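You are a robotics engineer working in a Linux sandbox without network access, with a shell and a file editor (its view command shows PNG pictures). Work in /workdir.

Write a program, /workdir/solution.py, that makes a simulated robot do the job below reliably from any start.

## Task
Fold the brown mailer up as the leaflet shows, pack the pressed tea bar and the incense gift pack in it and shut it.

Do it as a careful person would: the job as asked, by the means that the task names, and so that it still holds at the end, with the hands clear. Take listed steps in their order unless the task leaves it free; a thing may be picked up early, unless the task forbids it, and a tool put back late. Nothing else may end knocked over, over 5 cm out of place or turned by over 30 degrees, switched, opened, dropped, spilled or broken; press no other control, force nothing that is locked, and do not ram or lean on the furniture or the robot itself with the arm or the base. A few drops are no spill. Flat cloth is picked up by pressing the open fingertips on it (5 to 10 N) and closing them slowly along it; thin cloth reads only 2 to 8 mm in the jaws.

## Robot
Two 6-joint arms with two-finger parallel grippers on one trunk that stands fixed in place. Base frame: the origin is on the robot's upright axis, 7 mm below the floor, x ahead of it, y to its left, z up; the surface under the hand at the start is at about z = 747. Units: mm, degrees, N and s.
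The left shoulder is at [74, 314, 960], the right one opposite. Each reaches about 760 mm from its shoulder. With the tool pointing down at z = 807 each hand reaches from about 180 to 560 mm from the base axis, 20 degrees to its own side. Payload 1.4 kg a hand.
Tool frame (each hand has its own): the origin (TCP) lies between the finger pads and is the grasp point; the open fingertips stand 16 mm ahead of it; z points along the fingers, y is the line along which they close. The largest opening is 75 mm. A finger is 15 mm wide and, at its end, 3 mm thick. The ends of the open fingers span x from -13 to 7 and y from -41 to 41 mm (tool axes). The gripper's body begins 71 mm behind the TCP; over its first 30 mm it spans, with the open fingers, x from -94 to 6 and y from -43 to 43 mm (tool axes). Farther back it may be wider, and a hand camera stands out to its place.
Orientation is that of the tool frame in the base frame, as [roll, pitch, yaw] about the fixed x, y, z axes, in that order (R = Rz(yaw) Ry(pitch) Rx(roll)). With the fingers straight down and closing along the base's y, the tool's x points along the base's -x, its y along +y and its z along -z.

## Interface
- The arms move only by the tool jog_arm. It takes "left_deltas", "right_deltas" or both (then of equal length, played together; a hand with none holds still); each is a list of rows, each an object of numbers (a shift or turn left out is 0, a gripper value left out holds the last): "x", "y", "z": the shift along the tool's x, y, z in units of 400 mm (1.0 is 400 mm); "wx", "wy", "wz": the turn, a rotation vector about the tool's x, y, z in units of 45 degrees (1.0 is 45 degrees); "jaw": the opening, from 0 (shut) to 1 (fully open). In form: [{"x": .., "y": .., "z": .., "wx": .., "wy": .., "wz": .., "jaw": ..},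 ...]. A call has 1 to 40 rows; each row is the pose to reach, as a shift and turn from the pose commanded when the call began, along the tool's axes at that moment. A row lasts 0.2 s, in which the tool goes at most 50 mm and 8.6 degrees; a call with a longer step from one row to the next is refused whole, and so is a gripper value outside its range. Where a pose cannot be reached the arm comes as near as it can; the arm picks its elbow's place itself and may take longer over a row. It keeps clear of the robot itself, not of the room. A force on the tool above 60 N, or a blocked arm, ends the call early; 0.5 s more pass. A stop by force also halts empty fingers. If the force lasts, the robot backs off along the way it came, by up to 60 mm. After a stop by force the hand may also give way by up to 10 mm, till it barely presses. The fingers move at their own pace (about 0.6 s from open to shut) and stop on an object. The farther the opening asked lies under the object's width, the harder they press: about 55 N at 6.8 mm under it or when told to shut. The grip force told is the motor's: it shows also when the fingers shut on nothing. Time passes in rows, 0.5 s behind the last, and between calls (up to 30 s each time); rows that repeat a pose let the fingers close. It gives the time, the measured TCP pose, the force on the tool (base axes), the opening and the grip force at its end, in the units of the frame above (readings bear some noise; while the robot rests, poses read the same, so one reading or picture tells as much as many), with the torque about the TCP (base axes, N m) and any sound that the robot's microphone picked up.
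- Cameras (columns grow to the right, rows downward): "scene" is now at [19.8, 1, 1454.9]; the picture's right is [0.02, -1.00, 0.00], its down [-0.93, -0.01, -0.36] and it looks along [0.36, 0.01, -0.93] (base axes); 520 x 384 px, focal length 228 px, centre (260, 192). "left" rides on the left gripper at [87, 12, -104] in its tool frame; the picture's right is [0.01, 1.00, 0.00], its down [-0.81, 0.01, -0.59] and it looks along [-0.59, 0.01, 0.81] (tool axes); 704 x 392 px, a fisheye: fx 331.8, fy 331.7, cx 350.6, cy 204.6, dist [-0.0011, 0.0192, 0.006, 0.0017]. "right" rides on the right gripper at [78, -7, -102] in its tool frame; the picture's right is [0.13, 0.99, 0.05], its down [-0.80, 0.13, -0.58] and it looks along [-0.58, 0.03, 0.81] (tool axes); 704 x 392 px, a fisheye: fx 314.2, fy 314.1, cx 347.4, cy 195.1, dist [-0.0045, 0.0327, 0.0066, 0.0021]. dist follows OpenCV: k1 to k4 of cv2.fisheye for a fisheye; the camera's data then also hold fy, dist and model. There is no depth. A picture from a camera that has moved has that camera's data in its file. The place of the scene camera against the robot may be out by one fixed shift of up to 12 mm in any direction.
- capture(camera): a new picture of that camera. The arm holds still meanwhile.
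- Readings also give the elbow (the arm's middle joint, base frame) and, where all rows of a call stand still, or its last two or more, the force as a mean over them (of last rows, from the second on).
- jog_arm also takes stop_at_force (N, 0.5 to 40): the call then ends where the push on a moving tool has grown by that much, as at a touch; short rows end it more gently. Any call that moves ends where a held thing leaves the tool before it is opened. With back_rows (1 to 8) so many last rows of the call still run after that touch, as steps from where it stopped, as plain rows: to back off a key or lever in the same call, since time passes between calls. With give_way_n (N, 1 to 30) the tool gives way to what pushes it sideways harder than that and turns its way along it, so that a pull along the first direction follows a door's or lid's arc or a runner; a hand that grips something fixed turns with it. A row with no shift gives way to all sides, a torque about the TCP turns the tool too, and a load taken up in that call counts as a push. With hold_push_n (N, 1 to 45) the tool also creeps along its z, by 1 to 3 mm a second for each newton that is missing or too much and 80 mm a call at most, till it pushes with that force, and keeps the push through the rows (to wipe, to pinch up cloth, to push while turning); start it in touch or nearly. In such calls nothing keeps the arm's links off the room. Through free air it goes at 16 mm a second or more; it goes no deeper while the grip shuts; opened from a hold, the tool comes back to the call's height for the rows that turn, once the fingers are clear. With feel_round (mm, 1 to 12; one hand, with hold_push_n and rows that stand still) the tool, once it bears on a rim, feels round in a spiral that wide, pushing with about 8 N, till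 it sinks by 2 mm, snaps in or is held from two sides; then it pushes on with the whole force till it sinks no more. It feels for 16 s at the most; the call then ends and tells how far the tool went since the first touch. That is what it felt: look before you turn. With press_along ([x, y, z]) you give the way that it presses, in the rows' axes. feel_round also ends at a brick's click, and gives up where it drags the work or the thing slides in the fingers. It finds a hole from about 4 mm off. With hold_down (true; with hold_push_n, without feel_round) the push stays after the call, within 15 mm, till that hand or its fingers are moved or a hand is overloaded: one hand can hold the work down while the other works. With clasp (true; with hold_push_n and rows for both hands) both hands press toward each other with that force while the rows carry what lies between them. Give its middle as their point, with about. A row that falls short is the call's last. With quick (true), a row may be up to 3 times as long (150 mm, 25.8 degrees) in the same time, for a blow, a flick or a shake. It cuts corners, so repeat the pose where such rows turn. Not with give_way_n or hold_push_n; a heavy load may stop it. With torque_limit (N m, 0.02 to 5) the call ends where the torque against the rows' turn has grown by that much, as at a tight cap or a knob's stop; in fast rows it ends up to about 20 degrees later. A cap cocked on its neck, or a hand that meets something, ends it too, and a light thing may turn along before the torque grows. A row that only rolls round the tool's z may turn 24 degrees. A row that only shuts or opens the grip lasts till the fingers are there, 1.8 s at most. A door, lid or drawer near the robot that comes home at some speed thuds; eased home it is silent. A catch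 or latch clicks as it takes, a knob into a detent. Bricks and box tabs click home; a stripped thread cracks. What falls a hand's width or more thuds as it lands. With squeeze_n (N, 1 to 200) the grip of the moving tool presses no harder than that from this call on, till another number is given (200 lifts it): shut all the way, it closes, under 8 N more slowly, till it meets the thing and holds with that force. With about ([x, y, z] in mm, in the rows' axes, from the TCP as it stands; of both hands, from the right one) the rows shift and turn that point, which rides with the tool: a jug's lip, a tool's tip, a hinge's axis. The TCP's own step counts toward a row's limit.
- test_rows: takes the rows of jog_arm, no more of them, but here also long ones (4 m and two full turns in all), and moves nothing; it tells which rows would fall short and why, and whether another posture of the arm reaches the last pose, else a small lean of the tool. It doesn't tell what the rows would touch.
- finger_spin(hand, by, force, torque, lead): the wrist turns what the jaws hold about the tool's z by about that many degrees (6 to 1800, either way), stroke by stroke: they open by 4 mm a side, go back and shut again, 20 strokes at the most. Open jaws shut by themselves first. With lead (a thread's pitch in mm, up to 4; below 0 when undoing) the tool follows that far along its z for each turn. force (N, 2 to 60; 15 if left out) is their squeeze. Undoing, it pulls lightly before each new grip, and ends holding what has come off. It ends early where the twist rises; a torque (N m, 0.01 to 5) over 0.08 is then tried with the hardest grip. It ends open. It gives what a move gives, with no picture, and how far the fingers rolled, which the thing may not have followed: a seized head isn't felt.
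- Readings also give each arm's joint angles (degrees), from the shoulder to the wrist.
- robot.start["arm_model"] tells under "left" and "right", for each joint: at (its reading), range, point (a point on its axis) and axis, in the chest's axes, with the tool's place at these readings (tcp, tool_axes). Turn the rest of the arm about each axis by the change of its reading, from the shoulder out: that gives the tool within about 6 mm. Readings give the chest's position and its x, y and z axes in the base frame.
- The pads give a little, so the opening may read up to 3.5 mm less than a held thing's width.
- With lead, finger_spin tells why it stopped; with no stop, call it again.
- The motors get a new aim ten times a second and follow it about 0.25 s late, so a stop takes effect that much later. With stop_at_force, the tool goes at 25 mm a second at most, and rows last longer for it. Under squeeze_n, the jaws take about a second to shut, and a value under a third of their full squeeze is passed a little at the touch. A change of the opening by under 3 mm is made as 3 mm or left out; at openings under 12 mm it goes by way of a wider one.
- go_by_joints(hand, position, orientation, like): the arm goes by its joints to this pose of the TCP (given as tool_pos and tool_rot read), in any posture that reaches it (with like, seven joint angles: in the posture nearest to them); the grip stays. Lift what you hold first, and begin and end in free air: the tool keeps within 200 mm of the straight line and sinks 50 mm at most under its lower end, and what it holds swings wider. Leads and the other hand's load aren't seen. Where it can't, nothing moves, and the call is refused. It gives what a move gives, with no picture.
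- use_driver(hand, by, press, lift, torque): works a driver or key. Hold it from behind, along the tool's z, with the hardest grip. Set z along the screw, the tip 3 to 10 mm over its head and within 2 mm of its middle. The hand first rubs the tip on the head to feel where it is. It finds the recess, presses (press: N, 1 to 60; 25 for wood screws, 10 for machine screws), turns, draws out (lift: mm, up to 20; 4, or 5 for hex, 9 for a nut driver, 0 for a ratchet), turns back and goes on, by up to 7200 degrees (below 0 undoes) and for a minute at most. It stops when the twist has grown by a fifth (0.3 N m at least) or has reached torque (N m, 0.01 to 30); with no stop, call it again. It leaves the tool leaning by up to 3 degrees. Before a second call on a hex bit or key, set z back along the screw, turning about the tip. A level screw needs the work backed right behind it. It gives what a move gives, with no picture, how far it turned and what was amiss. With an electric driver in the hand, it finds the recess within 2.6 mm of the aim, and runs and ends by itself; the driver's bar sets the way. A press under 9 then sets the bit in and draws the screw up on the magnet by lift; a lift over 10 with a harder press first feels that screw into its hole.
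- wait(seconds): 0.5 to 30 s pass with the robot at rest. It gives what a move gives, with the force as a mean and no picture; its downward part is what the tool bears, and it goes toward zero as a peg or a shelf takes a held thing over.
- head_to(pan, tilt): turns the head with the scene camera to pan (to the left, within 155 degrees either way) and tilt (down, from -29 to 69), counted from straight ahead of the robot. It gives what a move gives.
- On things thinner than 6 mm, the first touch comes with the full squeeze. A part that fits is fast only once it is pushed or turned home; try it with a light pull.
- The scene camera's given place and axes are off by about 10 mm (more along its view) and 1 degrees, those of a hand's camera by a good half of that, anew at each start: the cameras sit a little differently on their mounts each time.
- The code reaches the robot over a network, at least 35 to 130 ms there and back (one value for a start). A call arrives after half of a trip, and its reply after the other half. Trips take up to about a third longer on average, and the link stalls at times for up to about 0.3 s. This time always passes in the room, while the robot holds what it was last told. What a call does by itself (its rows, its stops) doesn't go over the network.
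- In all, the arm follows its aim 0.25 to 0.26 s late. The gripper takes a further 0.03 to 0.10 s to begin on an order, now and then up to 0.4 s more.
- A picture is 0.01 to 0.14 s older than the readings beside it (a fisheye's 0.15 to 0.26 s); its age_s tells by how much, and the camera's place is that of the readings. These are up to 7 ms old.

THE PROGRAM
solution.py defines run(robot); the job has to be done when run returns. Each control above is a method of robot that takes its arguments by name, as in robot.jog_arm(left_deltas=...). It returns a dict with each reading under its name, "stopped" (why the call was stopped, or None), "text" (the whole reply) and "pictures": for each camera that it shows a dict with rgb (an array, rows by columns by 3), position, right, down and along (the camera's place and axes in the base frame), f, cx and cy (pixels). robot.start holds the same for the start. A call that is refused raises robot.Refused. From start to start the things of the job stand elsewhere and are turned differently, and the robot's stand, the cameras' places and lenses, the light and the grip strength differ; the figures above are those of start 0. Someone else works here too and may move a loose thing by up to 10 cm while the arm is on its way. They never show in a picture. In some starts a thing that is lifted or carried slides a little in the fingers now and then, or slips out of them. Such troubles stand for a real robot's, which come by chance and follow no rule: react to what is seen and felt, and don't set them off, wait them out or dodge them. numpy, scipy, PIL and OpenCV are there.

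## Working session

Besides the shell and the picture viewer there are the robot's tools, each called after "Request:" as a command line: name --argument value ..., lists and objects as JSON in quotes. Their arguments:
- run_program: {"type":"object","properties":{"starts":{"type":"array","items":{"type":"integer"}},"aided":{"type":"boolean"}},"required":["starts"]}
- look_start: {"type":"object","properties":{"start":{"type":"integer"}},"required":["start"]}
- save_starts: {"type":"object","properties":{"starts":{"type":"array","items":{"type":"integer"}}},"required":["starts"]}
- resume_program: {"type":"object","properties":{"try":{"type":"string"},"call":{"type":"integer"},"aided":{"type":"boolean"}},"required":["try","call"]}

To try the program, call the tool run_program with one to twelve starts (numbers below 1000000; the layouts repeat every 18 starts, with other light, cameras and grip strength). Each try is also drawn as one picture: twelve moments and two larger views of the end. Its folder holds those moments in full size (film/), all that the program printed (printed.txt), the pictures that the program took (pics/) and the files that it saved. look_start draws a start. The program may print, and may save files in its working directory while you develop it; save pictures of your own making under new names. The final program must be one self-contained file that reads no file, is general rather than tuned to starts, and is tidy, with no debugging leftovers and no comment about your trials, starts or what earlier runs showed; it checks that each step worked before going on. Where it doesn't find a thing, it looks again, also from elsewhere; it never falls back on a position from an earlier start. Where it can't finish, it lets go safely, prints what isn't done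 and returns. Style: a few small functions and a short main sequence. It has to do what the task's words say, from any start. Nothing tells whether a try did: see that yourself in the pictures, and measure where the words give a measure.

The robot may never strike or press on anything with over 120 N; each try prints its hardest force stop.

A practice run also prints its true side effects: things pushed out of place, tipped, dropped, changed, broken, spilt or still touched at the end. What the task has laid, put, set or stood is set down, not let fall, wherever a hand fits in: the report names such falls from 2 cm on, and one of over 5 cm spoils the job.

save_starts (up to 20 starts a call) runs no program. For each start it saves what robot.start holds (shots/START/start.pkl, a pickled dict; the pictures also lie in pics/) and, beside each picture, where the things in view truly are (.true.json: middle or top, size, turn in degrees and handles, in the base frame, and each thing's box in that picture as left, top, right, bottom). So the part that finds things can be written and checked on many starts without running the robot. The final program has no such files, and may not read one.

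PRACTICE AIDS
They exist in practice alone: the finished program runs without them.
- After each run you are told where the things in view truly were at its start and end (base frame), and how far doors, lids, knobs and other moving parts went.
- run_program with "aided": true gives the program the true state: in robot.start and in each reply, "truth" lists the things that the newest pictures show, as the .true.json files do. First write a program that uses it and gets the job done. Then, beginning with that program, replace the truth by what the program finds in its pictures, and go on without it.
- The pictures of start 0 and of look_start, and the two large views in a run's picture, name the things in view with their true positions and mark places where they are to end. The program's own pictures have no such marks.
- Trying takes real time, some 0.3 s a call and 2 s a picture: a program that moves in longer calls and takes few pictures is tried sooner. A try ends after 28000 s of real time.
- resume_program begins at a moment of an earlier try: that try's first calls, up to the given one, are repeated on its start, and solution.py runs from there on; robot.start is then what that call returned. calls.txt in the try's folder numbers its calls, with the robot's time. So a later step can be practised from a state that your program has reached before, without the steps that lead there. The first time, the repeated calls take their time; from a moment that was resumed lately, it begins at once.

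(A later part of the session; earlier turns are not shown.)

```bash
cd /workdir && cat src/1_math.py src/2_arm.py
```

```text
"""Fold a roll-end mailer from its flat blank, pack two small cartons in it and shut it.

Millimetres, degrees and newtons throughout. The mailer's own axes are u (to its right),
v (toward its lid) and z (up from the table), from the middle of its base.
"""
import itertools
import math
import re
from contextlib import contextmanager
from dataclasses import dataclass, field, replace

import cv2
import numpy as np
from scipy.optimize import least_squares
from scipy.spatial.transform import Rotation

# ---------------------------------------------------------------- geometry

X, Y, Z = np.eye(3)


class Trouble(Exception):
    """A step cannot be done, or did not work."""


def vec(*numbers):
    return np.array(numbers, float)


def norm(v):
    return np.linalg.norm(v, axis=-1)


def unit(v):
    v = np.asarray(v, float)
    return v / (norm(v)[..., None] + 1e-12)


def dot(a, b):
    return (a * b).sum(-1)


def sind(angle):
    return math.sin(math.radians(angle))


def cosd(angle):
    return math.cos(math.radians(angle))


def atan2d(y, x):
    return math.degrees(math.atan2(y, x))


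def wrap(angle, period=360):
    return (angle + period / 2) % period - period / 2


def rot(turn):
    """The matrix of a rotation vector."""
    return cv2.Rodrigues(np.radians(np.asarray(turn, float)))[0]


def turn_of(matrix):
    return Rotation.from_matrix(matrix).as_rotvec(degrees=True)


def axes(fingers, camera):
    """Tool axes from where the fingers point and the side on which the camera rides."""
    z = unit(fingers)
    x = unit(camera - z * dot(z, np.asarray(camera)))
    return np.c_[x, np.cross(z, x), z]


@dataclass(frozen=True)
class Pose:
    """A hand: the point between its fingertips, its axes, its opening, and the force
    and torque (N m, about that point) with which it pushes."""
    p: np.ndarray
    R: np.ndarray
    gap: float = 75.0
    push: np.ndarray = field(default_factory=lambda: np.zeros(6))

    def but(self, shift=0.0, **changes):
        return replace(self, p=self.p + shift, **changes)

    def pushing(self, force, point):
        return self.but(push=self.push + np.r_[force, np.cross(point - self.p, force) / 1000])

    def toward(self, other, share):
        return Pose(self.p + share * (other.p - self.p),
                    self.R @ rot(share * turn_of(self.R.T @ other.R)),
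                    self.gap + share * (other.gap - self.gap),
                    self.push + share * (other.push - self.push))

    def steps_to(self, other, shift, turn):
        return math.ceil(max(norm(other.p - self.p) / shift,
                             norm(turn_of(self.R.T @ other.R)) / turn, 1))


# ---------------------------------------------------------------- arms

TIP = 16.0
DOWN = axes(-Z, -X)
LIMITS = vec((-148, -88, 16, -88, 2, -118), (173, 118, 175, 88, 178, 118))
MOTOR_GIVE = np.degrees(1 / vec(80, 80, 80, 10, 10, 10))  # degrees per N m, shown by the readings
LINK_GIVE = vec(0, 0, 0, 0.8, 0.8, 0.8)  # degrees per N m, not shown by them
FRICTION = vec(0.25, 0.78, 0.6, 0.45, 0.47, 0.42)  # how far a motor trails its command
PLAY = vec(0.2, 0, 0, 0, 0, 0)  # how far a link trails its motor
# Likely sizes of an arm's errors: its joint zeros, and the shift and tilt of its shoulder.
ARM_DOUBT = vec(0.6, 0.6, 0.6, 2.5, 2.5, 2.5, 8, 4, 0.5, 0.6, 0.6)


class Arm:
    """One arm: its kinematics, its calibration and what it was last told."""

    def __init__(self, name, side):
        self.name, self.side = name, side
        self.shoulder = vec(60, 300 * side, 960)
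        self.errors = np.zeros(len(ARM_DOUBT))
        self.way = np.zeros(6)
        self.mount = self.aim = self.command = self.read = None
        self.adrift = False

    def chain(self, q):
        """The joints' places and axes, and the tool's place and axes."""
        side = self.side
        swing = rot(-side * q[0] * Z)
        across = swing[:, 1]
        upper = self.shoulder + 20 * swing[:, 0]
        elbow = upper + swing @ rot(q[1] * Y) @ vec(0, 0, 264)
        wrist = elbow + swing @ rot((q[1] + q[2] - 90) * Y) @ vec(245, 0, 60)
        pitch = swing @ rot((q[1] + q[2] + q[3] - 180) * Y)
        hand = wrist - 74 * pitch[:, 2]
        tool = pitch @ rot(side * (q[4] - 90) * X) @ rot(side * q[5] * Z) @ DOWN
        places = vec(self.shoulder, upper, elbow, wrist, hand, hand)
        spindles = vec(-side * Z, across, across, across, side * pitch[:, 0], -side * tool[:, 2])
        return places, spindles, hand + tool @ vec(44, 0, 166.3 + TIP), tool

    def nominal(self, q):
        return Pose(*self.chain(q)[2:])

    def solve(self, pose):
        """The nominal joint angles of a pose; out of reach, they lie outside the limits."""
        hand = pose.p - pose.R @ vec(44, 0, 166.3 + TIP) - self.shoulder
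        swing = atan2d(hand[1], hand[0])
        rest = Rotation.from_matrix(rot(-swing * Z) @ pose.R @ DOWN.T)
        pitch, lean, roll = rest.as_euler('YXZ', degrees=True)
        out, up = norm(hand[:2]) - 20 + 74 * sind(pitch), hand[2] + 74 * cosd(pitch)
        upper, fore = 264.0, 252.24
        stretch = (out ** 2 + up ** 2 - upper ** 2 - fore ** 2) / (2 * upper * fore)
        bend = math.degrees(math.acos(min(stretch, 1)))
        lift = atan2d(out, up) - atan2d(fore * sind(bend), upper + fore * cosd(bend))
        elbow = bend + 13.76 - 300 * max(stretch - 1, 0)
        return vec(-self.side * swing, lift, elbow, pitch + 180 - lift - elbow,
                   90 + self.side * lean, self.side * roll)

    def torques(self, q, push):
        """The joints' torques from the hand's weight, and those needed for a push."""
        places, spindles, tip, tool = self.chain(q)

        def of(point, force):
            return dot(spindles, np.cross(point - places, force)) / 1000
        weight = of(tip + tool @ vec(-35, 0, -111), -8.8 * Z) + of(places[4], -7.0 * Z)
        return weight, of(tip, push[:3]) + spindles @ push[3:]

    def true_pose(self, q, way, push=np.zeros(6), errors=None):
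        """Where the hand really is at these motor readings."""
        errors = self.errors if errors is None else errors
        weight, load = self.torques(q, push)
        pose = self.nominal(q + errors[:6] + LINK_GIVE * (weight - load) - PLAY * way)
        tilt = rot(vec(*errors[9:], 0))
        return Pose(self.shoulder + errors[6:9] + tilt @ (pose.p - self.shoulder), tilt @ pose.R)

    def links(self, pose):
        """The angles at which the links bring the hand really to a pose."""
        tilt = rot(vec(*self.errors[9:], 0)).T
        place = self.shoulder + tilt @ (pose.p - self.shoulder - self.errors[6:9])
        return self.solve(Pose(place, tilt @ pose.R)) - self.errors[:6]

    def nearest(self, pose):
        """The same, but a pose that is too far away is drawn in at its height."""
        inward = unit((self.shoulder - pose.p) * (1, 1, 0))
        for by in range(0, 200, 3):
            q = self.links(pose.but(by * inward))
            if q[2] > 27 and q[3] < 87:
                break
        return q

    def margin(self, *poses):
        """How many degrees the poses leave to the nearest joint limit, or to a stretched elbow."""
        q = np.array([self.links(pose) for pose in poses])
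        return min((q - LIMITS[0]).min(), (LIMITS[1] - q).min(), q[:, 2].min() - 35)

    def order(self, q, way, aim):
        """What to command so that the links come to rest at q, pushing as aimed."""
        weight, load = self.torques(q, aim.push)
        q = q + LINK_GIVE * (load - weight) + MOTOR_GIVE * load + (FRICTION + PLAY) * way
        within = q.clip(*LIMITS)
        if abs(q - within).max() > 8:
            raise Trouble(f'the {self.name} hand cannot reach {aim.p.round()}')
        return self.nominal(within).but(gap=aim.gap)

    @property
    def pose(self):
        pose = self.true_pose(self.solve(self.read), self.way, self.aim.push)
        return pose.but(gap=self.read.gap)


def rows_for(start, orders):
    """The rows of jog_arm that lead from a commanded pose through further ones."""
    rows = []
    for order in orders:
        shift = start.R.T @ (order.p - start.p - TIP * (order.R - start.R)[:, 2])
        numbers = [*shift / 400, *turn_of(start.R.T @ order.R) / 45, np.clip(order.gap / 75, 0, 1)]
        rows.append(dict(zip(('x', 'y', 'z', 'wx', 'wy', 'wz', 'jaw'), map(float, numbers))))
    return rows


class Rig:
    """Both arms, moved along paths of true poses."""

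    def __init__(self, robot):
        self.robot, self.clicks = robot, 0
        self.left, self.right = self.arms = Arm('left', 1), Arm('right', -1)
        self.note(robot.wait(seconds=0.5))
        for arm in self.arms:
            arm.command = arm.aim = arm.read

    def note(self, reply):
        self.reply = reply
        self.clicks += reply['text'].count('click')
        for arm in self.arms:
            tool = Rotation.from_euler('xyz', reply[arm.name + '_tool_rot'], degrees=True).as_matrix()
            arm.read = Pose(reply[arm.name + '_tool_pos'] + TIP * tool[:, 2], tool,
                            reply[arm.name + '_finger_gap'])

    def wait(self, seconds):
        self.note(self.robot.wait(seconds=seconds))

    def send(self, rows, **options):
        """Command rows of {arm: pose}. Card that gives way in the jaws ends a call and slackens
        both arms; they are then brought back to their commands and go on."""
        while rows:
            fine, last = [], {arm: arm.command for arm in self.arms}
            for row in rows:
                parts = max(last[arm].steps_to(pose, 46, 8.4) for arm, pose in row.items())
                fine += [last | {arm: last[arm].toward(pose, (k + 1) / parts) for arm, pose in row.items()}
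                         for k in range(parts)]
                last = last | row
            moving, done = list(rows[0]), min(len(fine), 40)
            self.note(self.robot.jog_arm(**options, **{
                arm.name + '_deltas': rows_for(arm.command, [row[arm] for row in fine[:done]]) for arm in moving}))
            short = re.search(r'short by [1-9]', self.reply['text'])
            why = self.reply['stopped'] or ('a hand fell short' if short else '')
            for arm in self.arms:
                arm.command = arm.read.but(gap=fine[done - 1][arm].gap) if why else fine[done - 1][arm]
                arm.adrift |= bool(why)
            if 'left the tool' in why:
                row = re.search(r'row (\d+)', self.reply['text'])
                moving, done = self.arms, (int(row[1]) if row else done) - 1
            elif why:
                for arm in self.arms:
                    arm.aim = arm.pose.but(gap=arm.command.gap)
                raise Trouble(why)
            rows = [{arm: row[arm] for arm in moving} for row in fine[done:]]

    def play(self, tracks, rest=0, **options):
        """Play tracks of (link angles, aim), one pair a row."""
        orders = {arm: [] for arm in tracks}
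        for arm, track in tracks.items():
            before = arm.nearest(arm.aim)
            for q, aim in track + track[-1:] * rest:
                arm.way, before = np.clip(arm.way + (q - before) / 0.1, -1, 1), q
                orders[arm].append(arm.order(q, arm.way, aim))
        self.send([dict(zip(orders, row)) for row in zip(*orders.values())], **options)
        for arm, track in tracks.items():
            arm.aim = track[-1][1]

    def move(self, paths, speed=30, turn=6, **options):
        """Move hands in straight lines through their poses, at so many mm and degrees a row."""
        paths = {arm: path if isinstance(path, list) else [path] for arm, path in paths.items()}
        tracks, at = {arm: [] for arm in paths}, {arm: arm.aim for arm in paths}
        for leg in range(max(map(len, paths.values()))):
            goals = {arm: path[min(leg, len(path) - 1)] for arm, path in paths.items()}
            count = max(max(at[arm].steps_to(goal, speed, turn),
                            math.ceil(norm(goal.push - at[arm].push) / 6),
                            math.ceil(abs(goal.gap - at[arm].gap) / min(2 * speed, 25)))
                        for arm, goal in goals.items())
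            for arm, goal in goals.items():
                aims = [at[arm].toward(goal, (k + 1) / count) for k in range(count)]
                tracks[arm] += [(arm.nearest(aim), aim) for aim in aims]
            at = goals
        self.play(tracks, **options)

    def grip(self, arm, gap, squeeze=200.0):
        """Open or shut the jaws where the hand is."""
        self.play({arm: [(arm.nearest(arm.aim), arm.aim.but(gap=gap))]}, rest=4, squeeze_n=squeeze)

    def insist(self, arm, most=16.0):
        """Push harder, up to so many newtons, while something holds the hand back from its aim."""
        for _ in range(4):
            miss = arm.aim.p - arm.pose.p
            harder = arm.aim.pushing(0.3 * miss, arm.aim.p)
            if norm(miss) < 2 or norm(harder.push[:3]) > most:
                return
            self.move({arm: harder})

    def swing(self, goals, **options):
        """Move hands through free air, each joint evenly."""
        for arm in goals:
            if arm.adrift:
                self.anchor(arm)
        ends = {arm: (arm.nearest(arm.aim), arm.nearest(goal)) for arm, goal in goals.items()}
        count = math.ceil(max(max(abs(b - a).max() / 6, 2) for a, b in ends.values()))
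        self.play({arm: [(q, goals[arm]) for q in np.linspace(a, b, count + 1)[1:]]
                   for arm, (a, b) in ends.items()}, **options)

    def anchor(self, arm):
        """After a move that was cut short, give the arm a known command again."""
        pose = arm.nominal(arm.solve(arm.read).clip(LIMITS[0] + 3, LIMITS[1] - 3))
        try:
            self.note(self.robot.go_by_joints(
                hand=arm.name, position=(pose.p - TIP * pose.R[:, 2]).tolist(),
                orientation=Rotation.from_matrix(pose.R).as_euler('xyz', degrees=True).tolist(),
                like=self.reply[arm.name + '_joint angles']))
        except self.robot.Refused:
            return
        arm.command, arm.adrift = pose.but(gap=arm.aim.gap), False
        arm.aim = arm.pose.but(gap=arm.aim.gap)
```

```bash
cd /workdir && cat src/3_mailer.py src/5_cell.py
```

```text
# ---------------------------------------------------------------- the mailer

BOARD = 3.0
MIDDLE, RADIUS = vec(0, 42, 0), 242.0  # the circle round the flat blank


def mirrored(half):
    return half + [(-u, v) for u, v in half[::-1]]


def cutting_pattern():
    """For each panel: its parent, a point on its crease, the way it extends, and its outline."""
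    ear = [(94.9, 57.5), (140, 57.5), (144, 61), (144, 96.5), (119, 110), (94.9, 111.5)]
    panels = {
        'base': (None, (0, 0), (0, 1), mirrored([(98.4, -54), (98.4, 54)])),
        'front': ('base', (0, -54), (0, -1),
                  mirrored([(4, -103.8), (8.7, -108), (10, -113), (94.9, -113), (94.9, -54)])),
        'back': ('base', (0, 54), (0, 1), mirrored([(94.9, 54), (94.9, 113)])),
        'lid': ('back', (0, 113), (0, 1), mirrored([(86.8, 113), (86.8, 217.6)])),
        'tuck': ('lid', (0, 217.6), (0, 1),
                 mirrored([(82.3, 217.6), (82.3, 252), (79.7, 261), (73, 268), (64, 271)])),
    }
    for side in (1, -1):
        for name, parent, u, outline in (
                ('front ear', 'front', 94.9, [(u, -v) for u, v in ear[::-1]]),
                ('back ear', 'back', 94.9, ear),
                ('outer', 'base', 98.4, [(98.4, -55.5), (157.3, -55.5), (157.3, 55.5), (98.4, 55.5)]),
                ('top', ('outer', side), 157.3, [(157.3, -52), (164.2, -52), (164.2, 52), (157.3, 52)]),
                ('inner', ('top', side), 164.2,
                 [(164.2, -52), (221, -48.5), (221, -39), (224, -37), (224, -20), (221, -18), (221, 18),
                  (224, 20), (224, 37), (221, 39), (221, 48.5), (164.2, 52)]),
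                ('wing', 'lid', 86.8,
                 [(86.8, 116), (100, 119.5), (112, 129), (124.5, 143), (137, 162), (137, 195), (86.8, 212)])):
            panels[name, side] = (parent, (side * u, 0), (side, 0),
                                  [(side * a, b) for a, b in outline[::side]])
    return panels


PANELS = cutting_pattern()
NAMES = list(PANELS)


def panel_map():
    """A picture of the flat blank, two pixels to the millimetre, that holds each panel's number."""
    picture = np.full((1200, 1200), 255, np.uint8)
    for number, (_, _, _, outline) in enumerate(PANELS.values()):
        cv2.fillPoly(picture, [np.round(2 * vec(*outline) + 600).astype(np.int32)], number)
    return picture


def rim_samples(step=4.0):
    """Points along all rims and creases, with their directions and their panels' numbers."""
    found = []
    for number, (_, _, _, outline) in enumerate(PANELS.values()):
        corners = np.c_[outline, np.full(len(outline), BOARD / 2)]
        for a, b in zip(corners, np.roll(corners, -1, 0)):
            count = int(norm(b - a) / step)
            found += [(a + (b - a) * (k + 0.5) / count, unit(b - a), number) for k in range(count)]
    return [np.array(column) for column in zip(*found)]


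def carries(crease, panel):
    return panel is not None and (panel == crease or carries(crease, PANELS[panel][0]))


PANEL_MAP = panel_map()
RIM, RIM_WAY, RIM_PANEL = rim_samples()
CARRIED = np.array([[carries(crease, panel) for crease in NAMES] for panel in NAMES])


class Mailer:
    """Where the mailer is and how far each crease is folded; the angle of 'base' is its yaw."""

    def __init__(self, origin, yaw):
        self.origin = vec(*origin)
        self.angle = dict.fromkeys(NAMES, 0.0) | {'base': yaw}

    def folded(self, angles=()):
        other = Mailer(self.origin, 0)
        other.angle = self.angle | dict(angles)
        return other

    @property
    def axes(self):
        return rot(self.angle['base'] * Z)

    @property
    def near(self):
        """The one of its own axes that points toward the robot."""
        return rot(-90 * round(self.angle['base'] / 90) * Z) @ -X

    def placed(self, middle, yaw):
        """The same mailer with the middle of its blank elsewhere."""
        other = self.folded({'base': yaw})
        other.origin = vec(*middle[:2], self.origin[2]) - other.axes @ MIDDLE
        return other

    def at(self, u, v, z):
        return self.origin + self.axes @ vec(u, v, z)

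    def frames(self):
        """For each panel the turn and shift that take points of the flat blank into the room."""
        frames = {'base': (self.axes, self.origin)}
        for name, (parent, crease, way, _) in list(PANELS.items())[1:]:
            turn, shift = frames[parent]
            pivot, fold = vec(*crease, BOARD / 2), rot(self.angle[name] * vec(way[1], -way[0], 0))
            frames[name] = turn @ fold, shift + turn @ (pivot - fold @ pivot)
        return frames

    def on(self, panel, u, v, z=BOARD / 2):
        """Where a point of the flat blank is now, in the mailer's axes."""
        turn, shift = self.frames()[panel]
        return self.axes.T @ (shift + turn @ vec(u, v, z) - self.origin)

    def hand(self, point, tool, gap=0.0, push=(0, 0, 0), finger=None):
        """A pose given in the mailer's axes. With finger, it places the tip that lies that way."""
        aside = 0 if finger is None else np.sign(dot(tool[:, 1], finger)) * gap / 2
        pose = Pose(self.at(*(point - aside * tool[:, 1])), self.axes @ tool, gap)
        return pose.pushing(self.axes @ vec(*push), self.at(*point))

    def depth(self, eye, rays):
        """How far along each ray the card is met first (infinite for none)."""
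        nearest = np.full(rays.shape[:-1], np.inf)
        for number, (turn, shift) in enumerate(self.frames().values()):
            start, way = (eye - shift) @ turn, rays @ turn
            for face in (0, BOARD):
                far = (face - start[2]) / (way[..., 2] + 1e-9)
                cell = (2 * (start[:2] + far[..., None] * way[..., :2]) + 600.5).clip(0, 1199).astype(int)
                met = (PANEL_MAP[cell[..., 1], cell[..., 0]] == number) & (far > 0)
                nearest = np.where(met, np.minimum(nearest, far), nearest)
        return nearest

    def outline(self):
        turns, shifts = (np.array(column)[RIM_PANEL] for column in zip(*self.frames().values()))
        return shifts + np.einsum('nij,nj->ni', turns, RIM)

    def rims(self):
        """The rim points in the room: places, directions, panel normals, and motion per unknown."""
        turns, shifts = map(np.array, zip(*self.frames().values()))
        creases = np.array([(*panel[1], BOARD / 2) for panel in PANELS.values()])
        spindles = np.array([Z] + [(way[1], -way[0], 0) for _, _, way, _ in list(PANELS.values())[1:]])
        pivots = shifts + np.einsum('nij,nj->ni', turns, creases)
        spindles = np.radians(np.einsum('nij,nj->ni', turns, spindles))
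        turns, points = turns[RIM_PANEL], self.outline()
        by_angle = np.cross(spindles, points[:, None] - pivots) * CARRIED[RIM_PANEL][..., None]
        motion = np.concatenate([np.tile(np.eye(3), (len(points), 1, 1)), by_angle], 1)
        return points, np.einsum('nij,nj->ni', turns, RIM_WAY), turns[:, :, 2], motion


# ---------------------------------------------------------------- seeing and calibrating

CLEAR = 960.0  # a height at which the hands pass over the table
HEAD_TILT = 62


class Cell(Rig):
    """The robot with what it knows of the table and the mailer."""

    def __init__(self, robot):
        super().__init__(robot)
        self.box, self.head, self.table = Mailer((400, 0, 740), 0), None, None
        self.surveys, self.untouched = [], False
        self.turning_place = self.work_place = None

    def arm_on(self, side):
        """The arm on the mailer's right (1) or left (-1), with its lid away from the robot."""
        return self.right if side > 0 else self.left

    def other(self, arm):
        return self.left if arm is self.right else self.right

    def view(self, arm=None):
        """A new picture from a hand, or from the head."""
        name = arm.name if arm else 'scene'
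        view = View(self.robot.capture(camera=name)['pictures'][name])
        if arm is None:
            view.eye, view.axes = self.head or (view.eye, view.axes)
            view.pivot, view.doubt = vec(380, 0, 740), vec(0.7, 0.7, 0.7, 0.3, 0.3, 0.1)
            view.hide(block((0, 172), (-420, 420), (830, 892)))
        elif arm.mount:
            self.place_view(view, arm, arm.pose)
        else:
            return view
        if self.table:
            view.on_table = cv2.fillPoly(0 * view.on_table, [view.project(self.table.outline).astype(np.int32)], 1)
        for other in self.arms:
            parts = hand_parts(other.pose) + arm_parts(other, other.pose)
            for part in parts[:3] if other is arm else parts:
                view.hide(part)
        return view

    @staticmethod
    def place_view(view, arm, pose):
        view.eye, view.axes = pose.p + pose.R @ arm.mount[0], pose.R @ arm.mount[1]
        view.pivot, view.doubt = pose.p, vec(1.5, 1.5, 1.0, 0.3, 0.3, 0.3)

    def rest_pose(self, arm):
        return Pose(vec(250, 400 * arm.side, CLEAR), DOWN)

    def park(self, *arms):
        """Take hands straight up and then out to their sides."""
        arms = arms or self.arms
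        self.move({arm: arm.aim.but(Z * max(CLEAR - 60 - arm.aim.p[2], 0)) for arm in arms})
        self.swing({arm: self.rest_pose(arm) for arm in arms}, rest=1)

    @contextmanager
    def mishaps(self):
        """Where something goes wrong within, give the move up and back off."""
        try:
            yield
        except (Trouble, self.robot.Refused) as mishap:
            say('MISHAP', mishap)  #DEV
            print('Backing off:', mishap)
            self.back_off()

    def back_off(self):
        """Let go and draw both hands back along their fingers."""
        for arm in self.arms:
            try:
                pose = arm.aim.but(push=np.zeros(6), gap=min(arm.read.gap + 8, 75))
                away = 70 * (pose.p[2] < CLEAR - 40) * unit(Z - 2 * pose.R[:, 2])
                self.move({arm: [pose.but(Z), pose.but(away + Z)]}, speed=12, squeeze_n=200)
            except (Trouble, self.robot.Refused):
                self.anchor(arm)

    def aside(self, arm, pose):
        """The same pose out at the arm's own side of the mailer, where it can turn freely."""
        _, y, z = pose.p - self.box.origin
        return pose.but(vec(0, 200 * arm.side - y, max(80 - z, 0))) if arm.side * y < 160 else pose

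    def withdraw(self, arms):
        poses = {arm: self.aside(arm, arm.aim) for arm in arms}
        if any(pose is not arm.aim for arm, pose in poses.items()):
            self.move(poses)

    def approach(self, goals):
        """Bring hands in from their sides, and make sure that the mailer still lies as last seen."""
        self.withdraw(goals)
        self.swing({arm: self.aside(arm, goal) for arm, goal in goals.items()})
        if any(goal is not arm.aim for arm, goal in goals.items()):
            self.move(goals)
        check, self.untouched = self.untouched, False
        if check and missing(self.view(), self.box) > 2500:
            raise Trouble('the mailer has moved')

    def glance(self, arm, folds):
        """Follow a small shift of the mailer, from where the hands are."""
        box = self.box.folded(folds)
        count, _ = fit(box, [self.view(), self.view(arm)], doubts(8, 2, others=3))
        say('  glance', count, box.origin - self.box.origin, box.angle['base'], box.angle['front'], box.angle['back'])  #DEV
        if count > 120:
            self.box = box

    def lookout(self, arm, ahead, aside, up):
        """A pose from which a hand sees the mailer from its own side."""
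        x, y, z = self.box.at(0, 20, up) + aside * arm.side * Y
        far_out = max(abs(y) - 360, 0)
        return Pose(vec(np.clip(x, 330, 440) + ahead - far_out / 2, y, z),
                    rot(-15 * arm.side * X) @ axes(-Z, vec(-far_out, 400 * arm.side, 0)))

    def look(self, expected=()):
        """See where the mailer lies and how it is folded, from other places where that fails."""
        self.withdraw(self.arms)
        for ahead, aside, up, turns in ((10, 280, 150, 40), (-50, 310, 210, 180), (40, 340, 180, 180)):
            self.swing({arm: self.lookout(arm, ahead, aside, up) for arm in self.arms}, rest=2)
            views = [self.view(), *map(self.view, self.arms)]
            seen = estimate(views, self.box, dict(expected), range(-turns, turns + 1, 4))
            if seen:
                self.box, self.untouched = seen, True
                return
        raise Trouble('the mailer cannot be made out')

    def find_blank(self):
        """Find the flat blank with the head, turning it where that fails. Gives how far it has moved."""
        for pan in (None, -25, 25):
            if pan:
                self.note(self.robot.head_to(pan=pan, tilt=HEAD_TILT))
                self.head = None
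            view, before = self.view(), self.box.outline()
            score, found = search_place(view, self.box, range(-180, 180, 4))
            if score > 0.42:
                fit(found, [view], doubts(20, 5, height=0 if self.head else 15))
                self.box, self.untouched = found, True
                return norm(view.project(before) - view.project(found.outline())).max() * 800 / view.lens['f']
        raise Trouble('the flat blank is not in sight')

    def survey(self, looks):
        """Look at the flat blank from several poses, and learn the arms' and cameras' errors."""
        shots, middle = [], self.box.at(0, 30, 0)
        for arm in self.arms:
            for ahead, aside, up, fingers, camera in looks:
                flip = vec(1, arm.side, 1)
                place = vec(np.clip(middle[0] + ahead, 290, 460), middle[1] + aside * arm.side, middle[2] + up)
                pose = Pose(place, axes(flip * fingers, flip * camera))
                while arm.margin(pose) < 5 and pose.p[1] * arm.side < 250:
                    pose = pose.but(15 * arm.side * Y)
                if arm.margin(pose) >= 5:
                    self.swing({arm: pose}, rest=2)
                    shots.append((arm, self.view(arm), arm.read, arm.way, arm.pose))
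            self.park(arm)
        if self.find_blank() > 12:
            return self.survey(looks)
        for arm in self.arms:
            if not arm.mount:
                self.learn_mount(arm, [shot for shot in shots if shot[0] is arm])
        sightings = []
        for arm, view, read, way, pose in shots:
            self.place_view(view, arm, pose)
            for part in hand_parts(pose)[:3]:
                view.hide(part)
            view.pivot, view.doubt = view.eye, vec(12, 12, 10, 3, 3, 3)
            if fit(self.box, [view], doubts(), (60, 45, 30, 20, 12, 8, 5, 3, 3))[0] > 70:
                tool = view.axes @ arm.mount[1].T
                tip = view.eye - tool @ arm.mount[0] - self.box.origin
                sightings.append((arm, arm.solve(read), way, Pose(tip @ self.box.axes, self.box.axes.T @ tool)))
        self.surveys.append((np.r_[self.box.origin[:2], self.box.angle['base']], sightings))
        self.calibrate()

    @staticmethod
    def learn_mount(arm, shots):
        _, first, read, _, _ = shots[0]
        view = View(first.lens | {'rgb': np.mean([shot[1].rgb for shot in shots], 0)})
        view.eye, view.axes = (view.eye - read.p) @ read.R, read.R.T @ view.axes
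        arm.mount = find_mount(view, read.gap)

    def calibrate(self):
        """Fit the arms' errors, the table's height and the blank's places to all sightings."""
        count = len(ARM_DOUBT)

        def misses(unknowns):
            errors = dict(zip(self.arms, unknowns[:2 * count].reshape(2, -1) * ARM_DOUBT))
            result = [unknowns[:2 * count]]
            for (x, y, yaw), (_, sightings) in zip(unknowns[2 * count + 1:].reshape(-1, 3), self.surveys):
                blank = Mailer((x, y, unknowns[2 * count]), yaw)
                for arm, q, way, seen in sightings:
                    pose, seen = arm.true_pose(q, way, errors=errors[arm]), blank.hand(seen.p, seen.R)
                    result += [(pose.p - seen.p + 25 * (pose.R - seen.R)[:, 2]) / vec(1.6, 1.6, 0.8),
                               turn_of(pose.R @ seen.R.T) / 0.35]
            return np.concatenate(result)
        start = np.concatenate([np.zeros(2 * count), self.box.origin[2:]] + [place for place, _ in self.surveys])
        unknowns = least_squares(misses, start, loss='soft_l1', f_scale=2.5, x_scale='jac', max_nfev=12).x
        self.misses = misses(unknowns)  #DEV
        for arm, errors in zip(self.arms, unknowns[:2 * count].reshape(2, -1) * ARM_DOUBT):
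            arm.errors = errors
            arm.aim = arm.pose.but(gap=arm.aim.gap)
        self.box = Mailer((*unknowns[-3:-1], unknowns[2 * count]), unknowns[-1])
        self.head = None
        view = self.view()
        view.pivot, view.doubt = view.eye, vec(10, 10, 14, 1, 1, 1)
        fit(self.box, [view], doubts(), (45, 30, 20, 12, 6, 4, 3))
        self.head = view.eye, view.axes


# Where the hands look at the blank from: ahead, to their own side, up; fingers and camera.
FIRST_LOOKS = (
    (-30, 130, 150, (0.1, -0.3, -1), (-1, 0, 0)),
    (0, 60, 110, (0.3, 0.2, -1), (-0.3, 1, 0)),
    (40, 30, 110, (-0.3, -0.1, -1), (-1, -1, 0)),
)
MORE_LOOKS = (
    (-40, 150, 80, (0, -1, -1), (-1, 0, 0)),
    (70, 60, 90, (0.2, -0.3, -1), (0, 1, 0)),
    (-110, -20, 80, (-0.5, -0.3, -1), (0, 1, 0)),
    (-20, -60, 80, (0, 0, -1), (-1, 0, 0)),
    (-60, 120, 80, (0.2, 0.4, -1), (-1, -1.5, 0)),
)
```

```bash
cd /workdir && cat src/6_moves.py
```

```text
# ---------------------------------------------------------------- handling card

AWAY = -90  # the mailer's yaw with its lid away from the robot
NIP = 14.0  # the light squeeze that lifts a flap by its edge
SETTLE = 15.0  # seconds in which a crease that is held takes its set


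class Hinge:
    """A crease that lies on the table, and hand poses in the plane in which its flap swings."""

    def __init__(self, box, panel, along=0.0, camera=None, forward=0.0):
        _, crease, way, outline = PANELS[panel]
        self.box, self.way = box, vec(*way, 0)
        self.spindle = np.cross(self.way, Z)
        self.point = vec(*crease, BOARD / 2) + along * abs(self.spindle)
        self.length = ((vec(*outline) - crease) @ way).max()
        camera = self.spindle * np.sign(self.spindle @ box.near) if camera is None else camera
        self.upright = rot(forward * np.cross(Z, camera)) @ axes(-Z, camera)

    def turn(self, angle):
        return rot(angle * self.spindle)

    def tip(self, out, up, lean, gap=0.0, inward=0.0):
        """The outer fingertip so far out from the crease, with the hand leaning outward."""
        return self.box.hand(self.point + out * self.way + up * Z, self.turn(-lean) @ self.upright,
                             gap, -inward * self.way, self.way)

    def behind(self, angle, radius, force=0.0, lean=48.0):
        """Shut fingertips pushing on the flap's outer face."""
        turn = self.turn(angle)
        return self.box.hand(self.point + turn @ (radius * self.way - BOARD * Z),
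                             self.turn(-lean) @ self.upright, push=force * turn @ Z)

    def spanning(self, tilt=0.0, gap=75.0, back=5.0, up=0.0, press=0.0, edge=(0, 0)):
        """One fingertip pressing behind the crease, the other pushing the edge in and up."""
        point = self.point - back * self.way + (BOARD / 2 + up) * Z
        pose = self.box.hand(point, self.turn(tilt - 3.5) @ self.upright, gap, -press * Z, -self.way)
        turn = self.box.axes @ self.turn(tilt)
        return pose.pushing(turn @ (edge[1] * Z - edge[0] * self.way), self.box.at(*point) + gap * turn @ self.way)


def pry(cell, arm, hinge, tilt=30, strokes=1):
    """Bend a flat flap up a little: span it, nip it lightly by its edge and tilt the hand."""
    span, wide = hinge.spanning, hinge.length
    cell.approach({arm: span(back=67 - wide, up=75)})
    cell.move({arm: [span(back=67 - wide, up=up) for up in (15, -1)]}, speed=10)
    for _ in range(strokes):
        cell.move({arm: [span(back=67 - wide, press=26, edge=(0, -4)),
                         span(gap=wide + 7, back=6, press=28, edge=(4, -4))]}, speed=2)
        cell.grip(arm, 0, NIP)
        for stage in ((7, 32, (5, 1)), (15, 32, (5, 2)), (tilt, 32, (0, 3))), ((tilt / 2, 28, (0, 0)),):
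            if arm.read.gap > wide - 12:
                cell.move({arm: [span(angle, wide + 6, press=press, edge=edge).but(gap=0)
                                 for angle, press, edge in stage]}, turn=4, rest=15)
        cell.grip(arm, arm.read.gap + 5)
        cell.move({arm: [arm.aim.but(push=np.zeros(6)), span(back=67 - wide, up=5)]}, speed=6)
    cell.move({arm: span(back=67 - wide, up=75)})


def leaning(box, way, lean, forward=0.0):
    """Tool axes with the camera toward the robot and the hand leaning one way and forward."""
    return rot(lean * np.cross(Z, way)) @ rot(forward * np.cross(Z, box.near)) @ axes(-Z, box.near)


def hold(cell, arm, point, tool, force=22.0):
    """Press the card to the table with shut fingertips."""
    box = cell.box
    cell.approach({arm: box.hand(point + 80 * Z, tool)})
    cell.move({arm: [box.hand(point + 12 * Z, tool), box.hand(point - Z, tool)]}, speed=12)
    cell.move({arm: box.hand(point, tool, push=-force * Z)})


def let_go(cell, *arms):
    """Stop pressing, lift the hands a little and draw them back along their fingers."""
    poses = {arm: arm.aim.but(push=np.zeros(6)) for arm in arms}
    cell.move({arm: [pose, pose.but(15 * Z), pose.but(10 * Z - 100 * pose.R[:, 2])] for arm, pose in poses.items()}, speed=15)


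def carry(cell, yaw):
    """Slide the mailer by its front wall to its place for work at this yaw, with new grasps as needed."""
    def grasp(box, along, side, gap=0, up=2):
        slant = 0.42 * gap * cosd(box.angle['front'])
        return box.hand(vec(along, -55 - slant, 18 + up), axes(-Z, side * X), gap)

    def reach(arm, along, side):
        for count, box in enumerate(stages):
            over_lid = box.angle['back'] > 20 and unit(arm.shoulder - box.origin) @ box.axes[:, 1] > -0.2
            if over_lid or room(cell, arm, grasp(box, along, side, 60)) < 4:
                return count - abs(along) / 100
        return len(stages) - abs(along) / 100

    middle, near = (cell.work_place, 20) if yaw == AWAY else (cell.turning_place, 32)
    for _ in range(7):
        box = cell.box
        if abs(wrap(yaw - box.angle['base'])) < 7 and norm(box.placed(middle, yaw).origin - box.origin) < near:
            return
        stages = way_to(box, cell.turning_place, middle, yaw)
        arm, *where = max(itertools.product(cell.arms, (-70, -25, 25, 70), (1, -1)), key=lambda o: reach(*o))
        stages = stages[:math.ceil(reach(arm, *where))]
        say('carry', arm.name, where, len(stages))  #DEV
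        if len(stages) < 2:
            break
        with cell.mishaps():
            cell.park(cell.other(arm))
            cell.approach({arm: grasp(box, *where, 70, 65)})
            cell.move({arm: [grasp(box, *where, 70, 0), grasp(box, *where, 0, 0)]}, speed=8, rest=3)
            if arm.read.gap > 1:
                cell.move({arm: [grasp(stage, *where) for stage in stages]}, speed=12, turn=4)
                box = cell.box = stages[-1]
            cell.move({arm: [grasp(box, *where, *end) for end in ((0, 0), (60, 0), (60, 65))]}, speed=10)
        cell.look()
    raise Trouble('the mailer cannot be brought to the work place')


def way_to(box, turning_place, middle, yaw):
    """The mailer at stages of its way; it makes any large turn at the turning place."""
    start, turn = box.at(*MIDDLE)[:2], wrap(yaw - box.angle['base'])
    corners = [(*start, yaw - turn), (*middle, yaw)]
    if abs(turn) > 20:
        corners[1:1] = (*turning_place, yaw - turn), (*turning_place, yaw)
    stages = [box]
    for a, b in zip(vec(*corners), corners[1:]):
        count = 2 + int(abs((b - a) / (40, 40, 8)).max())
        stages += [box.placed(stage, stage[2]) for stage in np.linspace(a, b, count)[1:]]
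    return stages


def room(cell, arm, *poses):
    """How much the poses leave to the joints' limits, the table and the robot's cross beam."""
    corners = np.vstack([part for pose in poses for part in hand_parts(pose)[2:]])
    least = min(arm.margin(*poses), corners[:, 2].min() - cell.box.origin[2] - 8)
    corners = np.vstack([part for pose in poses for part in hand_parts(arm.nominal(arm.links(pose)))[2:]])
    return min(least, np.maximum(corners[:, 0] - 180, abs(corners[:, 1]) - 450).min())


def front_options(cell, box):
    """The ways to work on the flat front wall, each with the room that it leaves."""
    for arm, along, side in itertools.product(cell.arms, (-30, 30, -75, 75), (1, -1)):
        hinge = Hinge(box, 'front', along, side * X)
        yield room(cell, arm, hinge.spanning(gap=60, back=0), hinge.spanning(28)), arm, hinge


def shove(cell):
    """Push the flat blank by the edge of a side flap, so that its front wall comes within reach."""
    box = cell.box

    def pushing(point, way, distance, up=0.0, force=0.0):
        return box.hand(point + distance * way + up * Z, axes(-Z, camera), push=force * (0.5 * way - Z))

    def worth(point, way, distance):
        lever = np.cross(Z, point - 30 * Y) / 130
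        shift = np.linalg.solve(np.eye(3) + np.outer(lever, lever), distance * way)
        after = box.placed(box.at(*MIDDLE + shift), box.angle['base'] + math.degrees(lever @ shift / 130))
        free = sample(cell.table.to_leaflet, (after.outline()[:, :2] - GROUND[0, 0]) / CELL)
        return min(max(each[0] for each in front_options(cell, after)), 18) - np.mean(free < 6) * 300 - distance / 30
    edges = [edge for side in (1, -1) for end in (1, -1) for edge in
             ((vec(190 * side, 51 * end, 0), -end * Y), (vec(224 * side, 30 * end, 0), -side * X))]
    point, way, distance = max([(*edge, distance) for edge in edges for distance in (35, 65, 95)
                                if 245 < box.at(*edge[0] - 15 * edge[1])[0] < 500], key=lambda o: worth(*o))
    arm = cell.left if box.at(*point)[1] > 0 else cell.right
    camera = box.axes.T @ vec(-0.3, arm.side, 0)
    say('shove', arm.name, point, way, distance, worth(point, way, distance))  #DEV
    cell.park(cell.other(arm))
    cell.approach({arm: pushing(point, way, -18, 60)})
    cell.move({arm: [pushing(point, way, *stage) for stage in
                     ((-18, 0), (-15, 0, 5), (distance - 5, 0, 5), (distance - 8, 2), (distance - 8, 80))]}, speed=8)


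def raise_front(cell):
    """Pry the front wall up, and push it upright while the other hand holds the base."""
    box = cell.box
    options = list(front_options(cell, box))
    _, arm, hinge = max(options, key=lambda option: min(option[0], 20))
    say('pry', arm.name, hinge.point, hinge.upright[:, 0], _)  #DEV
    cell.park(cell.other(arm))
    if box.angle['front'] < 22:
        pry(cell, arm, hinge, 30 + np.clip(arm.margin(hinge.spanning(32)), -6, 4), 2)

    def holding(arm, hinge):
        if box.near[1] < -0.5:
            return vec(45 * arm.side, 20, BOARD), leaning(box, arm.side * X, 45)
        point = vec(0.8 * hinge.point[0], 35, BOARD)
        tools = [rot(-40 * X) @ axes(-Z, side * X) for side in (1, -1)]
        return point, max(tools, key=lambda tool: room(cell, cell.other(arm), box.hand(point, tool)))

    def worth(arm, hinge, lean):
        poses = hinge.tip(66, 0, lean / 2, 75), hinge.tip(56, 0, lean, 70), hinge.tip(-20, 40, lean, 35)
        holder = box.hand(*holding(arm, hinge))
        apart = arm.side * (poses[2].p - holder.p + 100 * holder.R[:, 2])[1]
        return min(room(cell, arm, *poses), room(cell, cell.other(arm), holder), 8) + min(apart, 140) / 6 + lean / 8
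    arm, hinge, lean = max([(*option[1:], lean) for option in options for lean in (0, 8)], key=lambda o: worth(*o))
    say('push', arm.name, hinge.point, hinge.upright[:, 0], lean)  #DEV
    low = 4 - lean / 3
    cell.park(cell.other(arm))
    cell.approach({arm: hinge.tip(66, 75, lean / 2, 75)})
    hold(cell, cell.other(arm), *holding(arm, hinge), 26)
    cell.move({arm: hinge.tip(66, low, lean / 2, 75)}, speed=10)
    cell.move({arm: [hinge.tip(out, up, lean, gap, force) for out, up, gap, force in
                     ((52, low, 66, 4), (44, 14, 45, 4.5), (28, 24, 35, 4), (3, 33, 35, 4.5), (-10, 36, 35, 5.5))]}, speed=5)
    cell.wait(SETTLE)
    cell.move({arm: [hinge.tip(45, up, lean / 2, 60) for up in (35, 90)]}, speed=10)
    let_go(cell, cell.other(arm))


def sideways_arm(cell, way):
    """The arm on the side to which one of the mailer's directions points."""
    return cell.left if cell.box.axes[1] @ way > 0 else cell.right


def overfold_front(cell):
    """Fold the front wall far past upright, so that it springs back to standing."""
    hinge = Hinge(cell.box, 'front', 25 * cell.box.near[0])
    arm = sideways_arm(cell, hinge.way)
    hold(cell, cell.other(arm), vec(hinge.point[0], 30, BOARD), leaning(cell.box, Y, 50))
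    cell.approach({arm: hinge.tip(75, 70, 55)})
    cell.move({arm: [hinge.tip(70, 28, 55), hinge.behind(50, 42, 0, 55)]}, speed=12)
    cell.move({arm: [hinge.behind(angle, 46, angle / 20, 55) for angle in (90, 105, 120, 138)]}, speed=8)
    cell.insist(arm)
    cell.wait(SETTLE)
    cell.move({arm: [hinge.behind(110, 46, 3, 55), hinge.behind(80, 46, 0, 55), hinge.tip(90, 80, 55)]}, speed=10)
    let_go(cell, cell.other(arm))


def raise_back(cell):
    """Lift the lid by its tuck flap and push the back wall up after it."""
    box = cell.box
    hinge = Hinge(box, 'back', 25 * box.near[0])
    arm = sideways_arm(cell, hinge.way)
    pry(cell, arm, Hinge(box, 'tuck', 25 * box.near[0]), 28)
    hold(cell, cell.other(arm), vec(hinge.point[0], -8, BOARD), leaning(box, -Y, 28))
    cell.approach({arm: hinge.tip(228, 70, 48)})
    cell.move({arm: [hinge.tip(224, 2, 48), hinge.tip(205, 2, 48)]}, speed=8)
    cell.move({arm: [hinge.behind(*stage) for stage in (
        (15, 202, 0, 52), (30, 195, 1, 70), (40, 150, 1, 72), (50, 110, 2, 72), (70, 52, 3, 66),
        (90, 46, 4, 66), (116, 46, 6, 66))]}, speed=12)
    cell.wait(SETTLE)
    cell.move({arm: [hinge.behind(90, 46, 3, 66), hinge.behind(50, 50, 0, 68)]}, speed=12)
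    let_go(cell, cell.other(arm))


def overfold_back(cell):
    """Press the back wall far over, against a hand on the front wall."""
    front, back = (Hinge(cell.box, wall, 25 * cell.box.near[0]) for wall in ('front', 'back'))
    arm = sideways_arm(cell, back.way)
    cell.move({cell.other(arm): [front.tip(40, 85, 50), front.tip(40, 50, 60)]})

    def press(*stages):
        cell.move({arm: [back.behind(angle, radius, force, 66) for angle, radius, _, force in stages],
                   cell.other(arm): [front.behind(angle, radius + 10, force, 64) for _, radius, angle, force in stages]},
                  speed=6)
    for stage in ((60, 42, 80, 0), (78, 37, 100, 2.5), (90, 34, 114, 4.5), (105, 33, 130, 7), (120, 32, 138, 9), (140, 32, 140, 11)):
        press(stage)
    cell.wait(SETTLE)
    snap(cell, 's')  #DEV
    press((110, 31, 110, 4), (80, 30, 80, 0), (45, 45, 45, 0))


def fold_ear(cell, name, side):
    box, arm, ear = cell.box, cell.arm_on(side), (name, side)
    end = 1 if name == 'back ear' else -1

    def behind(angle, height, radius=38, off=0):
        folded = box.folded({ear: angle})
        tool = leaning(box, side * X, 45, np.interp(angle, (0, 100), (14, 30) if end > 0 else (0, 12)))
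        point, inner = (folded.on(ear, side * (95 + radius), end * (54 + height), z) for z in (0, 1))
        reach = abs((inner - point) @ tool) @ (6, 2.5, 0) + off
        return box.hand(point - reach * (inner - point), tool, push=(inner - point) * angle / 60 * (off == 0))
    rest = box.angle[ear]
    cell.approach({arm: behind(rest, 58, 85, 22)})
    cell.move({arm: behind(rest, 26, off=22)}, speed=12)
    for stage in ((30, 26), (60, 26), (90, 22), (115, 16), (135, 10)):
        cell.move({arm: behind(*stage)}, speed=8)
    cell.wait(SETTLE)
    cell.move({arm: [behind(110, 8), behind(80, 7, off=3), behind(90, 35, 45, 70)]}, speed=10)


def level_tool(side):
    """Tool axes, from one side of the mailer, in which the fingers' long edges lie level."""
    return axes(vec(-side * sind(47), 0, -cosd(47)), Z)


def across(box, side, v, z, gap, press=0.0):
    pose = box.hand(vec(side * 78, v, z + 3), level_tool(side), gap)
    return pose.pushing(-press * Z, box.at(side * 95, v, z))


def press_ears(cell, side):
    """Hold the front and back walls upright, and the mailer down, with a finger across each ear."""
    box, arm = cell.box, cell.arm_on(side)

    def on_ears(share, up=0.0, press=0.0):
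        folded = box.folded({wall: box.angle[wall] + share * (90 - box.angle[wall]) for wall in ('front', 'back')})
        front, back = (folded.on((ear, side), side * 133, v) for ear, v in (('front ear', -102.4), ('back ear', 102.4)))
        middle = (front[1] + back[1]) / 2 + 2 + press / 3
        return across(box, side, middle, max(front[2], back[2]) + up, back[1] - front[1] - 3, press)
    cell.approach({arm: on_ears(0, 40).but(box.axes @ X * side * 90)})
    cell.move({arm: [on_ears(0, 30), on_ears(0, 8)]}, speed=15)
    cell.move({arm: [on_ears(*stage) for stage in ((0, 0, 3), (0.35, 0, 8), (0.7, 0, 14))]}, speed=3)


def press_home(cell, side):
    """Press on a rolled side wall: its tabs go into their slots, and the mailer is held."""
    box, arm = cell.box, cell.arm_on(side)
    cell.approach({arm: across(box, side, -18, 100, 40).but(box.axes @ X * side * 90)})
    cell.move({arm: [across(box, side, -18, z, 40) for z in (85, 72)]}, speed=15)
    cell.move({arm: [across(box, side, -18, 63, 40, press) for press in (3, 20)]}, speed=3)


def get_under(cell, side):
    """Tip the tray by its front wall, and put the other hand's fingertips under the side that rises."""
    box, arm, helper = cell.box, cell.arm_on(side), cell.arm_on(-side)
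    hinge = Hinge(box, ('outer', side), -10, forward=15)

    def grasp(gap, up=0.0, tip=0.0):
        turn, pivot = rot(-side * tip * Y), vec(-98 * side, 0, 0)
        point = box.on('front', -35 * side, -84) + up * Z
        return box.hand(pivot + turn @ (point - pivot), turn @ rot(5 * X) @ axes(-Z, -side * X), gap)
    cell.approach({helper: grasp(50, 60), arm: hinge.tip(138, 50, 48)})
    cell.move({helper: [grasp(50), grasp(0)], arm: hinge.tip(136, 3, 48)}, speed=10, rest=3)
    cell.move({helper: grasp(0, 5, 5)}, turn=2)
    snap(cell, arm.name[0])  #DEV
    cell.move({arm: hinge.tip(108, 3, 48)}, speed=8)
    cell.move({helper: [grasp(0), grasp(50), grasp(50, 70)]}, speed=10, turn=2)
    cell.move({helper: helper.aim.but(box.axes @ vec(-140 * side, 0, 30))})


def astride(box, side, inner, outer):
    """One fingertip on either side of a side wall, each at its (u, z)."""
    out, down = np.subtract(outer, inner) * (1, -1)
    return box.hand(vec(side * inner[0], -8, inner[1]), leaning(box, side * X, atan2d(down, out), 30),
                    math.hypot(out, down), finger=-side * X)


def raise_side(cell, side):
    """Push a side flap upright from behind."""
    box, arm = cell.box, cell.arm_on(side)
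    hinge = Hinge(box, ('outer', side), -10, forward=15)
    if box.angle['top', side] + box.angle['inner', side] > 50:
        cell.move({arm: [astride(box, side, (u - 48, 95), (u, 40)) for u in (230, 160, 120)]}, speed=12)
    else:
        cell.move({arm: [hinge.behind(*stage) for stage in
                         ((15, 108, 0, 52), (35, 102, 1, 60), (55, 95, 1, 60), (80, 95, 2, 48))]}, speed=12)
        cell.move({arm: astride(box, side, (88, 100), (112, 75))}, speed=6)


def roll_side(cell, side):
    """Roll the upright flap in over the ears, and pinch its two walls together.

    The hand rocks as it pinches: that lifts the tabs over the floor and lets them down at the slots.
    """
    box, arm = cell.box, cell.arm_on(side)

    def pinching(lean, z):
        return box.hand(vec(side * 93, -8, z), leaning(box, side * X, lean, 30))
    for stage in (((66, 88), (114, 45)), ((56, 68), (102, 40)), ((56, 46), (101, 32)),
                  ((62, 28), (101, 24)), ((72, 19), (101, 19)), ((76, 17), (101, 17))):
        cell.move({arm: astride(box, side, *stage)}, speed=6)
    for _ in range(3):
        cell.move({arm: pinching(12, 22)}, speed=2, turn=2, rest=3)
        cell.move({arm: pinching(0, 20)}, turn=3)
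        if arm.read.gap < 10.5:
            break
    snap(cell, 's')  #DEV
    rolled = 6.5 < arm.read.gap < 12
    cell.wait(5)
    cell.move({arm: pinching(0, 13).but(gap=13)}, rest=5)
    cell.move({arm: [pinching(0, 16).but(gap=40), *(astride(box, side, (u, 115), (u + 40, 115)) for u in (75, 160))]},
              speed=10)
    if not rolled:
        raise Trouble('the side wall is not rolled in')


def fold_wing(cell, side):
    """Push a wing round with one finger, and pinch it toward the lid, which the other finger backs."""
    box, arm, wing = cell.box, cell.arm_on(side), ('wing', side)

    def behind(angle, lid, height, radius=37, off=0):
        point, inner = (box.folded({wing: angle, 'lid': lid}).on(wing, side * (87 + radius), 113 + height, z - off)
                        for z in (0, 1))
        push = (inner - point) * (1, angle < 90, 1) * (1 + angle / 50) * (off == 0)
        point = point + vec(4 * side, 3 * (angle < 90), 0)
        return box.hand(point, level_tool(side), max(57 - point[1], 20), push, finger=-Y)
    rest = box.angle[wing], box.angle['lid']
    cell.approach({arm: behind(*rest, 42, 75, 16)})
    cell.move({arm: behind(*rest, 42, off=16)}, speed=12)
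    for stage in ((25, 12, 42), (50, 12, 44), (75, 8, 50), (100, 2, 58), (120, 0, 60), (142, 0, 60)):
        cell.move({arm: behind(*stage)}, speed=6)
    cell.wait(SETTLE)
    snap(cell, 's', arm.name[0])  #DEV
    cell.move({arm: [behind(110, 0, 60), behind(85, 0, 60, off=3), behind(85, 0, 60, off=70)]}, speed=10)


def hold_ledge(cell):
    """Hold the tray down by the top of its left wall, clear of the lid's way."""
    hold(cell, cell.left, vec(-95, -5, 62), leaning(cell.box, -X, 42), 26)


def fold_tuck(cell):
    """Take the tuck flap by its faces and bend it forward."""
    box, arm = cell.box, cell.right

    def holding(tuck, lid, gap=0, radius=18):
        point = box.folded({'tuck': tuck, 'lid': lid}).on('tuck', 20, 217.6 + radius)
        return box.hand(point, rot((tuck + lid) * X) @ rot(12 * Y) @ axes(-Z, X), gap)
    rest = box.angle['tuck'] + 15, box.angle['lid']
    hold_ledge(cell)
    cell.approach({arm: holding(70, 0, 70, 90)})
    cell.move({arm: [holding(*rest, 70, 70), holding(*rest, 70)]}, speed=12)
    cell.grip(arm, 0)
    for stage in ((50, -5), (75, -10), (98, -14)):
        cell.move({arm: holding(*stage)}, turn=3)
    cell.wait(SETTLE)
    cell.move({arm: [holding(60, -3), holding(60, -3, 50, 20), holding(60, -3, 50, 80)]}, speed=12, turn=4)
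    let_go(cell, cell.left)


def shut_lid(cell):
    """Bend the tuck flap under, take it and the lid between the fingers, swing them in, and press."""
    box, arm, along = cell.box, cell.right, -15
    hinge = box.on('lid', along, 113)

    def fork(point, finger, lean, gap, inward, onward):
        radial = unit(hinge - point)
        return box.hand(point + 2 * Z, rot(lean * X) @ rot(22 * Y) @ axes(-Z, X), gap,
                        inward * radial + onward * np.cross(radial, X), finger * Y)

    def on_tuck(tuck, lid, lean, gap, inward=0.0, onward=0.0, radius=32, off=0.0):
        point = box.folded({'tuck': tuck, 'lid': lid}).on('tuck', along, 217.6 + radius, -off)
        return fork(point, -1, lean, gap, inward, onward)

    def on_lid(lid, lean, gap, onward, back):
        return fork(box.folded({'lid': lid}).on('lid', along, 217.6 - back, 0), 1, lean, gap, 0, onward)
    tuck, lid = box.angle['tuck'], box.angle['lid']
    hold_ledge(cell)
    if lid < 70:
        lid = max(lid - 22, 0)
        above = on_tuck(tuck, box.angle['lid'], 10 + lid, 50, radius=38, off=30)
        cell.approach({arm: above.but(box.axes @ vec(0, -50, 10))})
        cell.move({arm: [above, on_tuck(tuck, box.angle['lid'], 8 + lid, 50, radius=40)]}, speed=12)
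        for stage in ((75, lid + 12, lid + 4, 50, 2.5, 0.5, 35), (95, lid + 15, lid, 50, 4.5, 0.6),
                      (130, lid + 15, lid, 42, 5.5, 0.7, 37), (132, lid + 16, lid, 31, 5, 0.7, 38)):
            cell.move({arm: on_tuck(*stage)}, speed=5)
        for angle in np.linspace(lid + 26, 70, 5):
            cell.move({arm: on_tuck(136, angle, max(angle - 30, lid), 31, 2.5, 3.2, 39)}, speed=5)
    else:
        cell.approach({arm: on_lid(lid, 25, 38, 0, 28).but(50 * Z)})
    snap(cell, 's', 'r')  #DEV
    for stage in ((76, 25, 38, 3, 28), (78, 5, 50, 3, 22), (90, -5, 50, 4, 16), (90, -5, 50, 14, 16)):
        cell.move({arm: on_lid(*stage)}, speed=5, turn=3)
    cell.wait(SETTLE)
    let_go(cell, arm)
    let_go(cell, cell.left)
```

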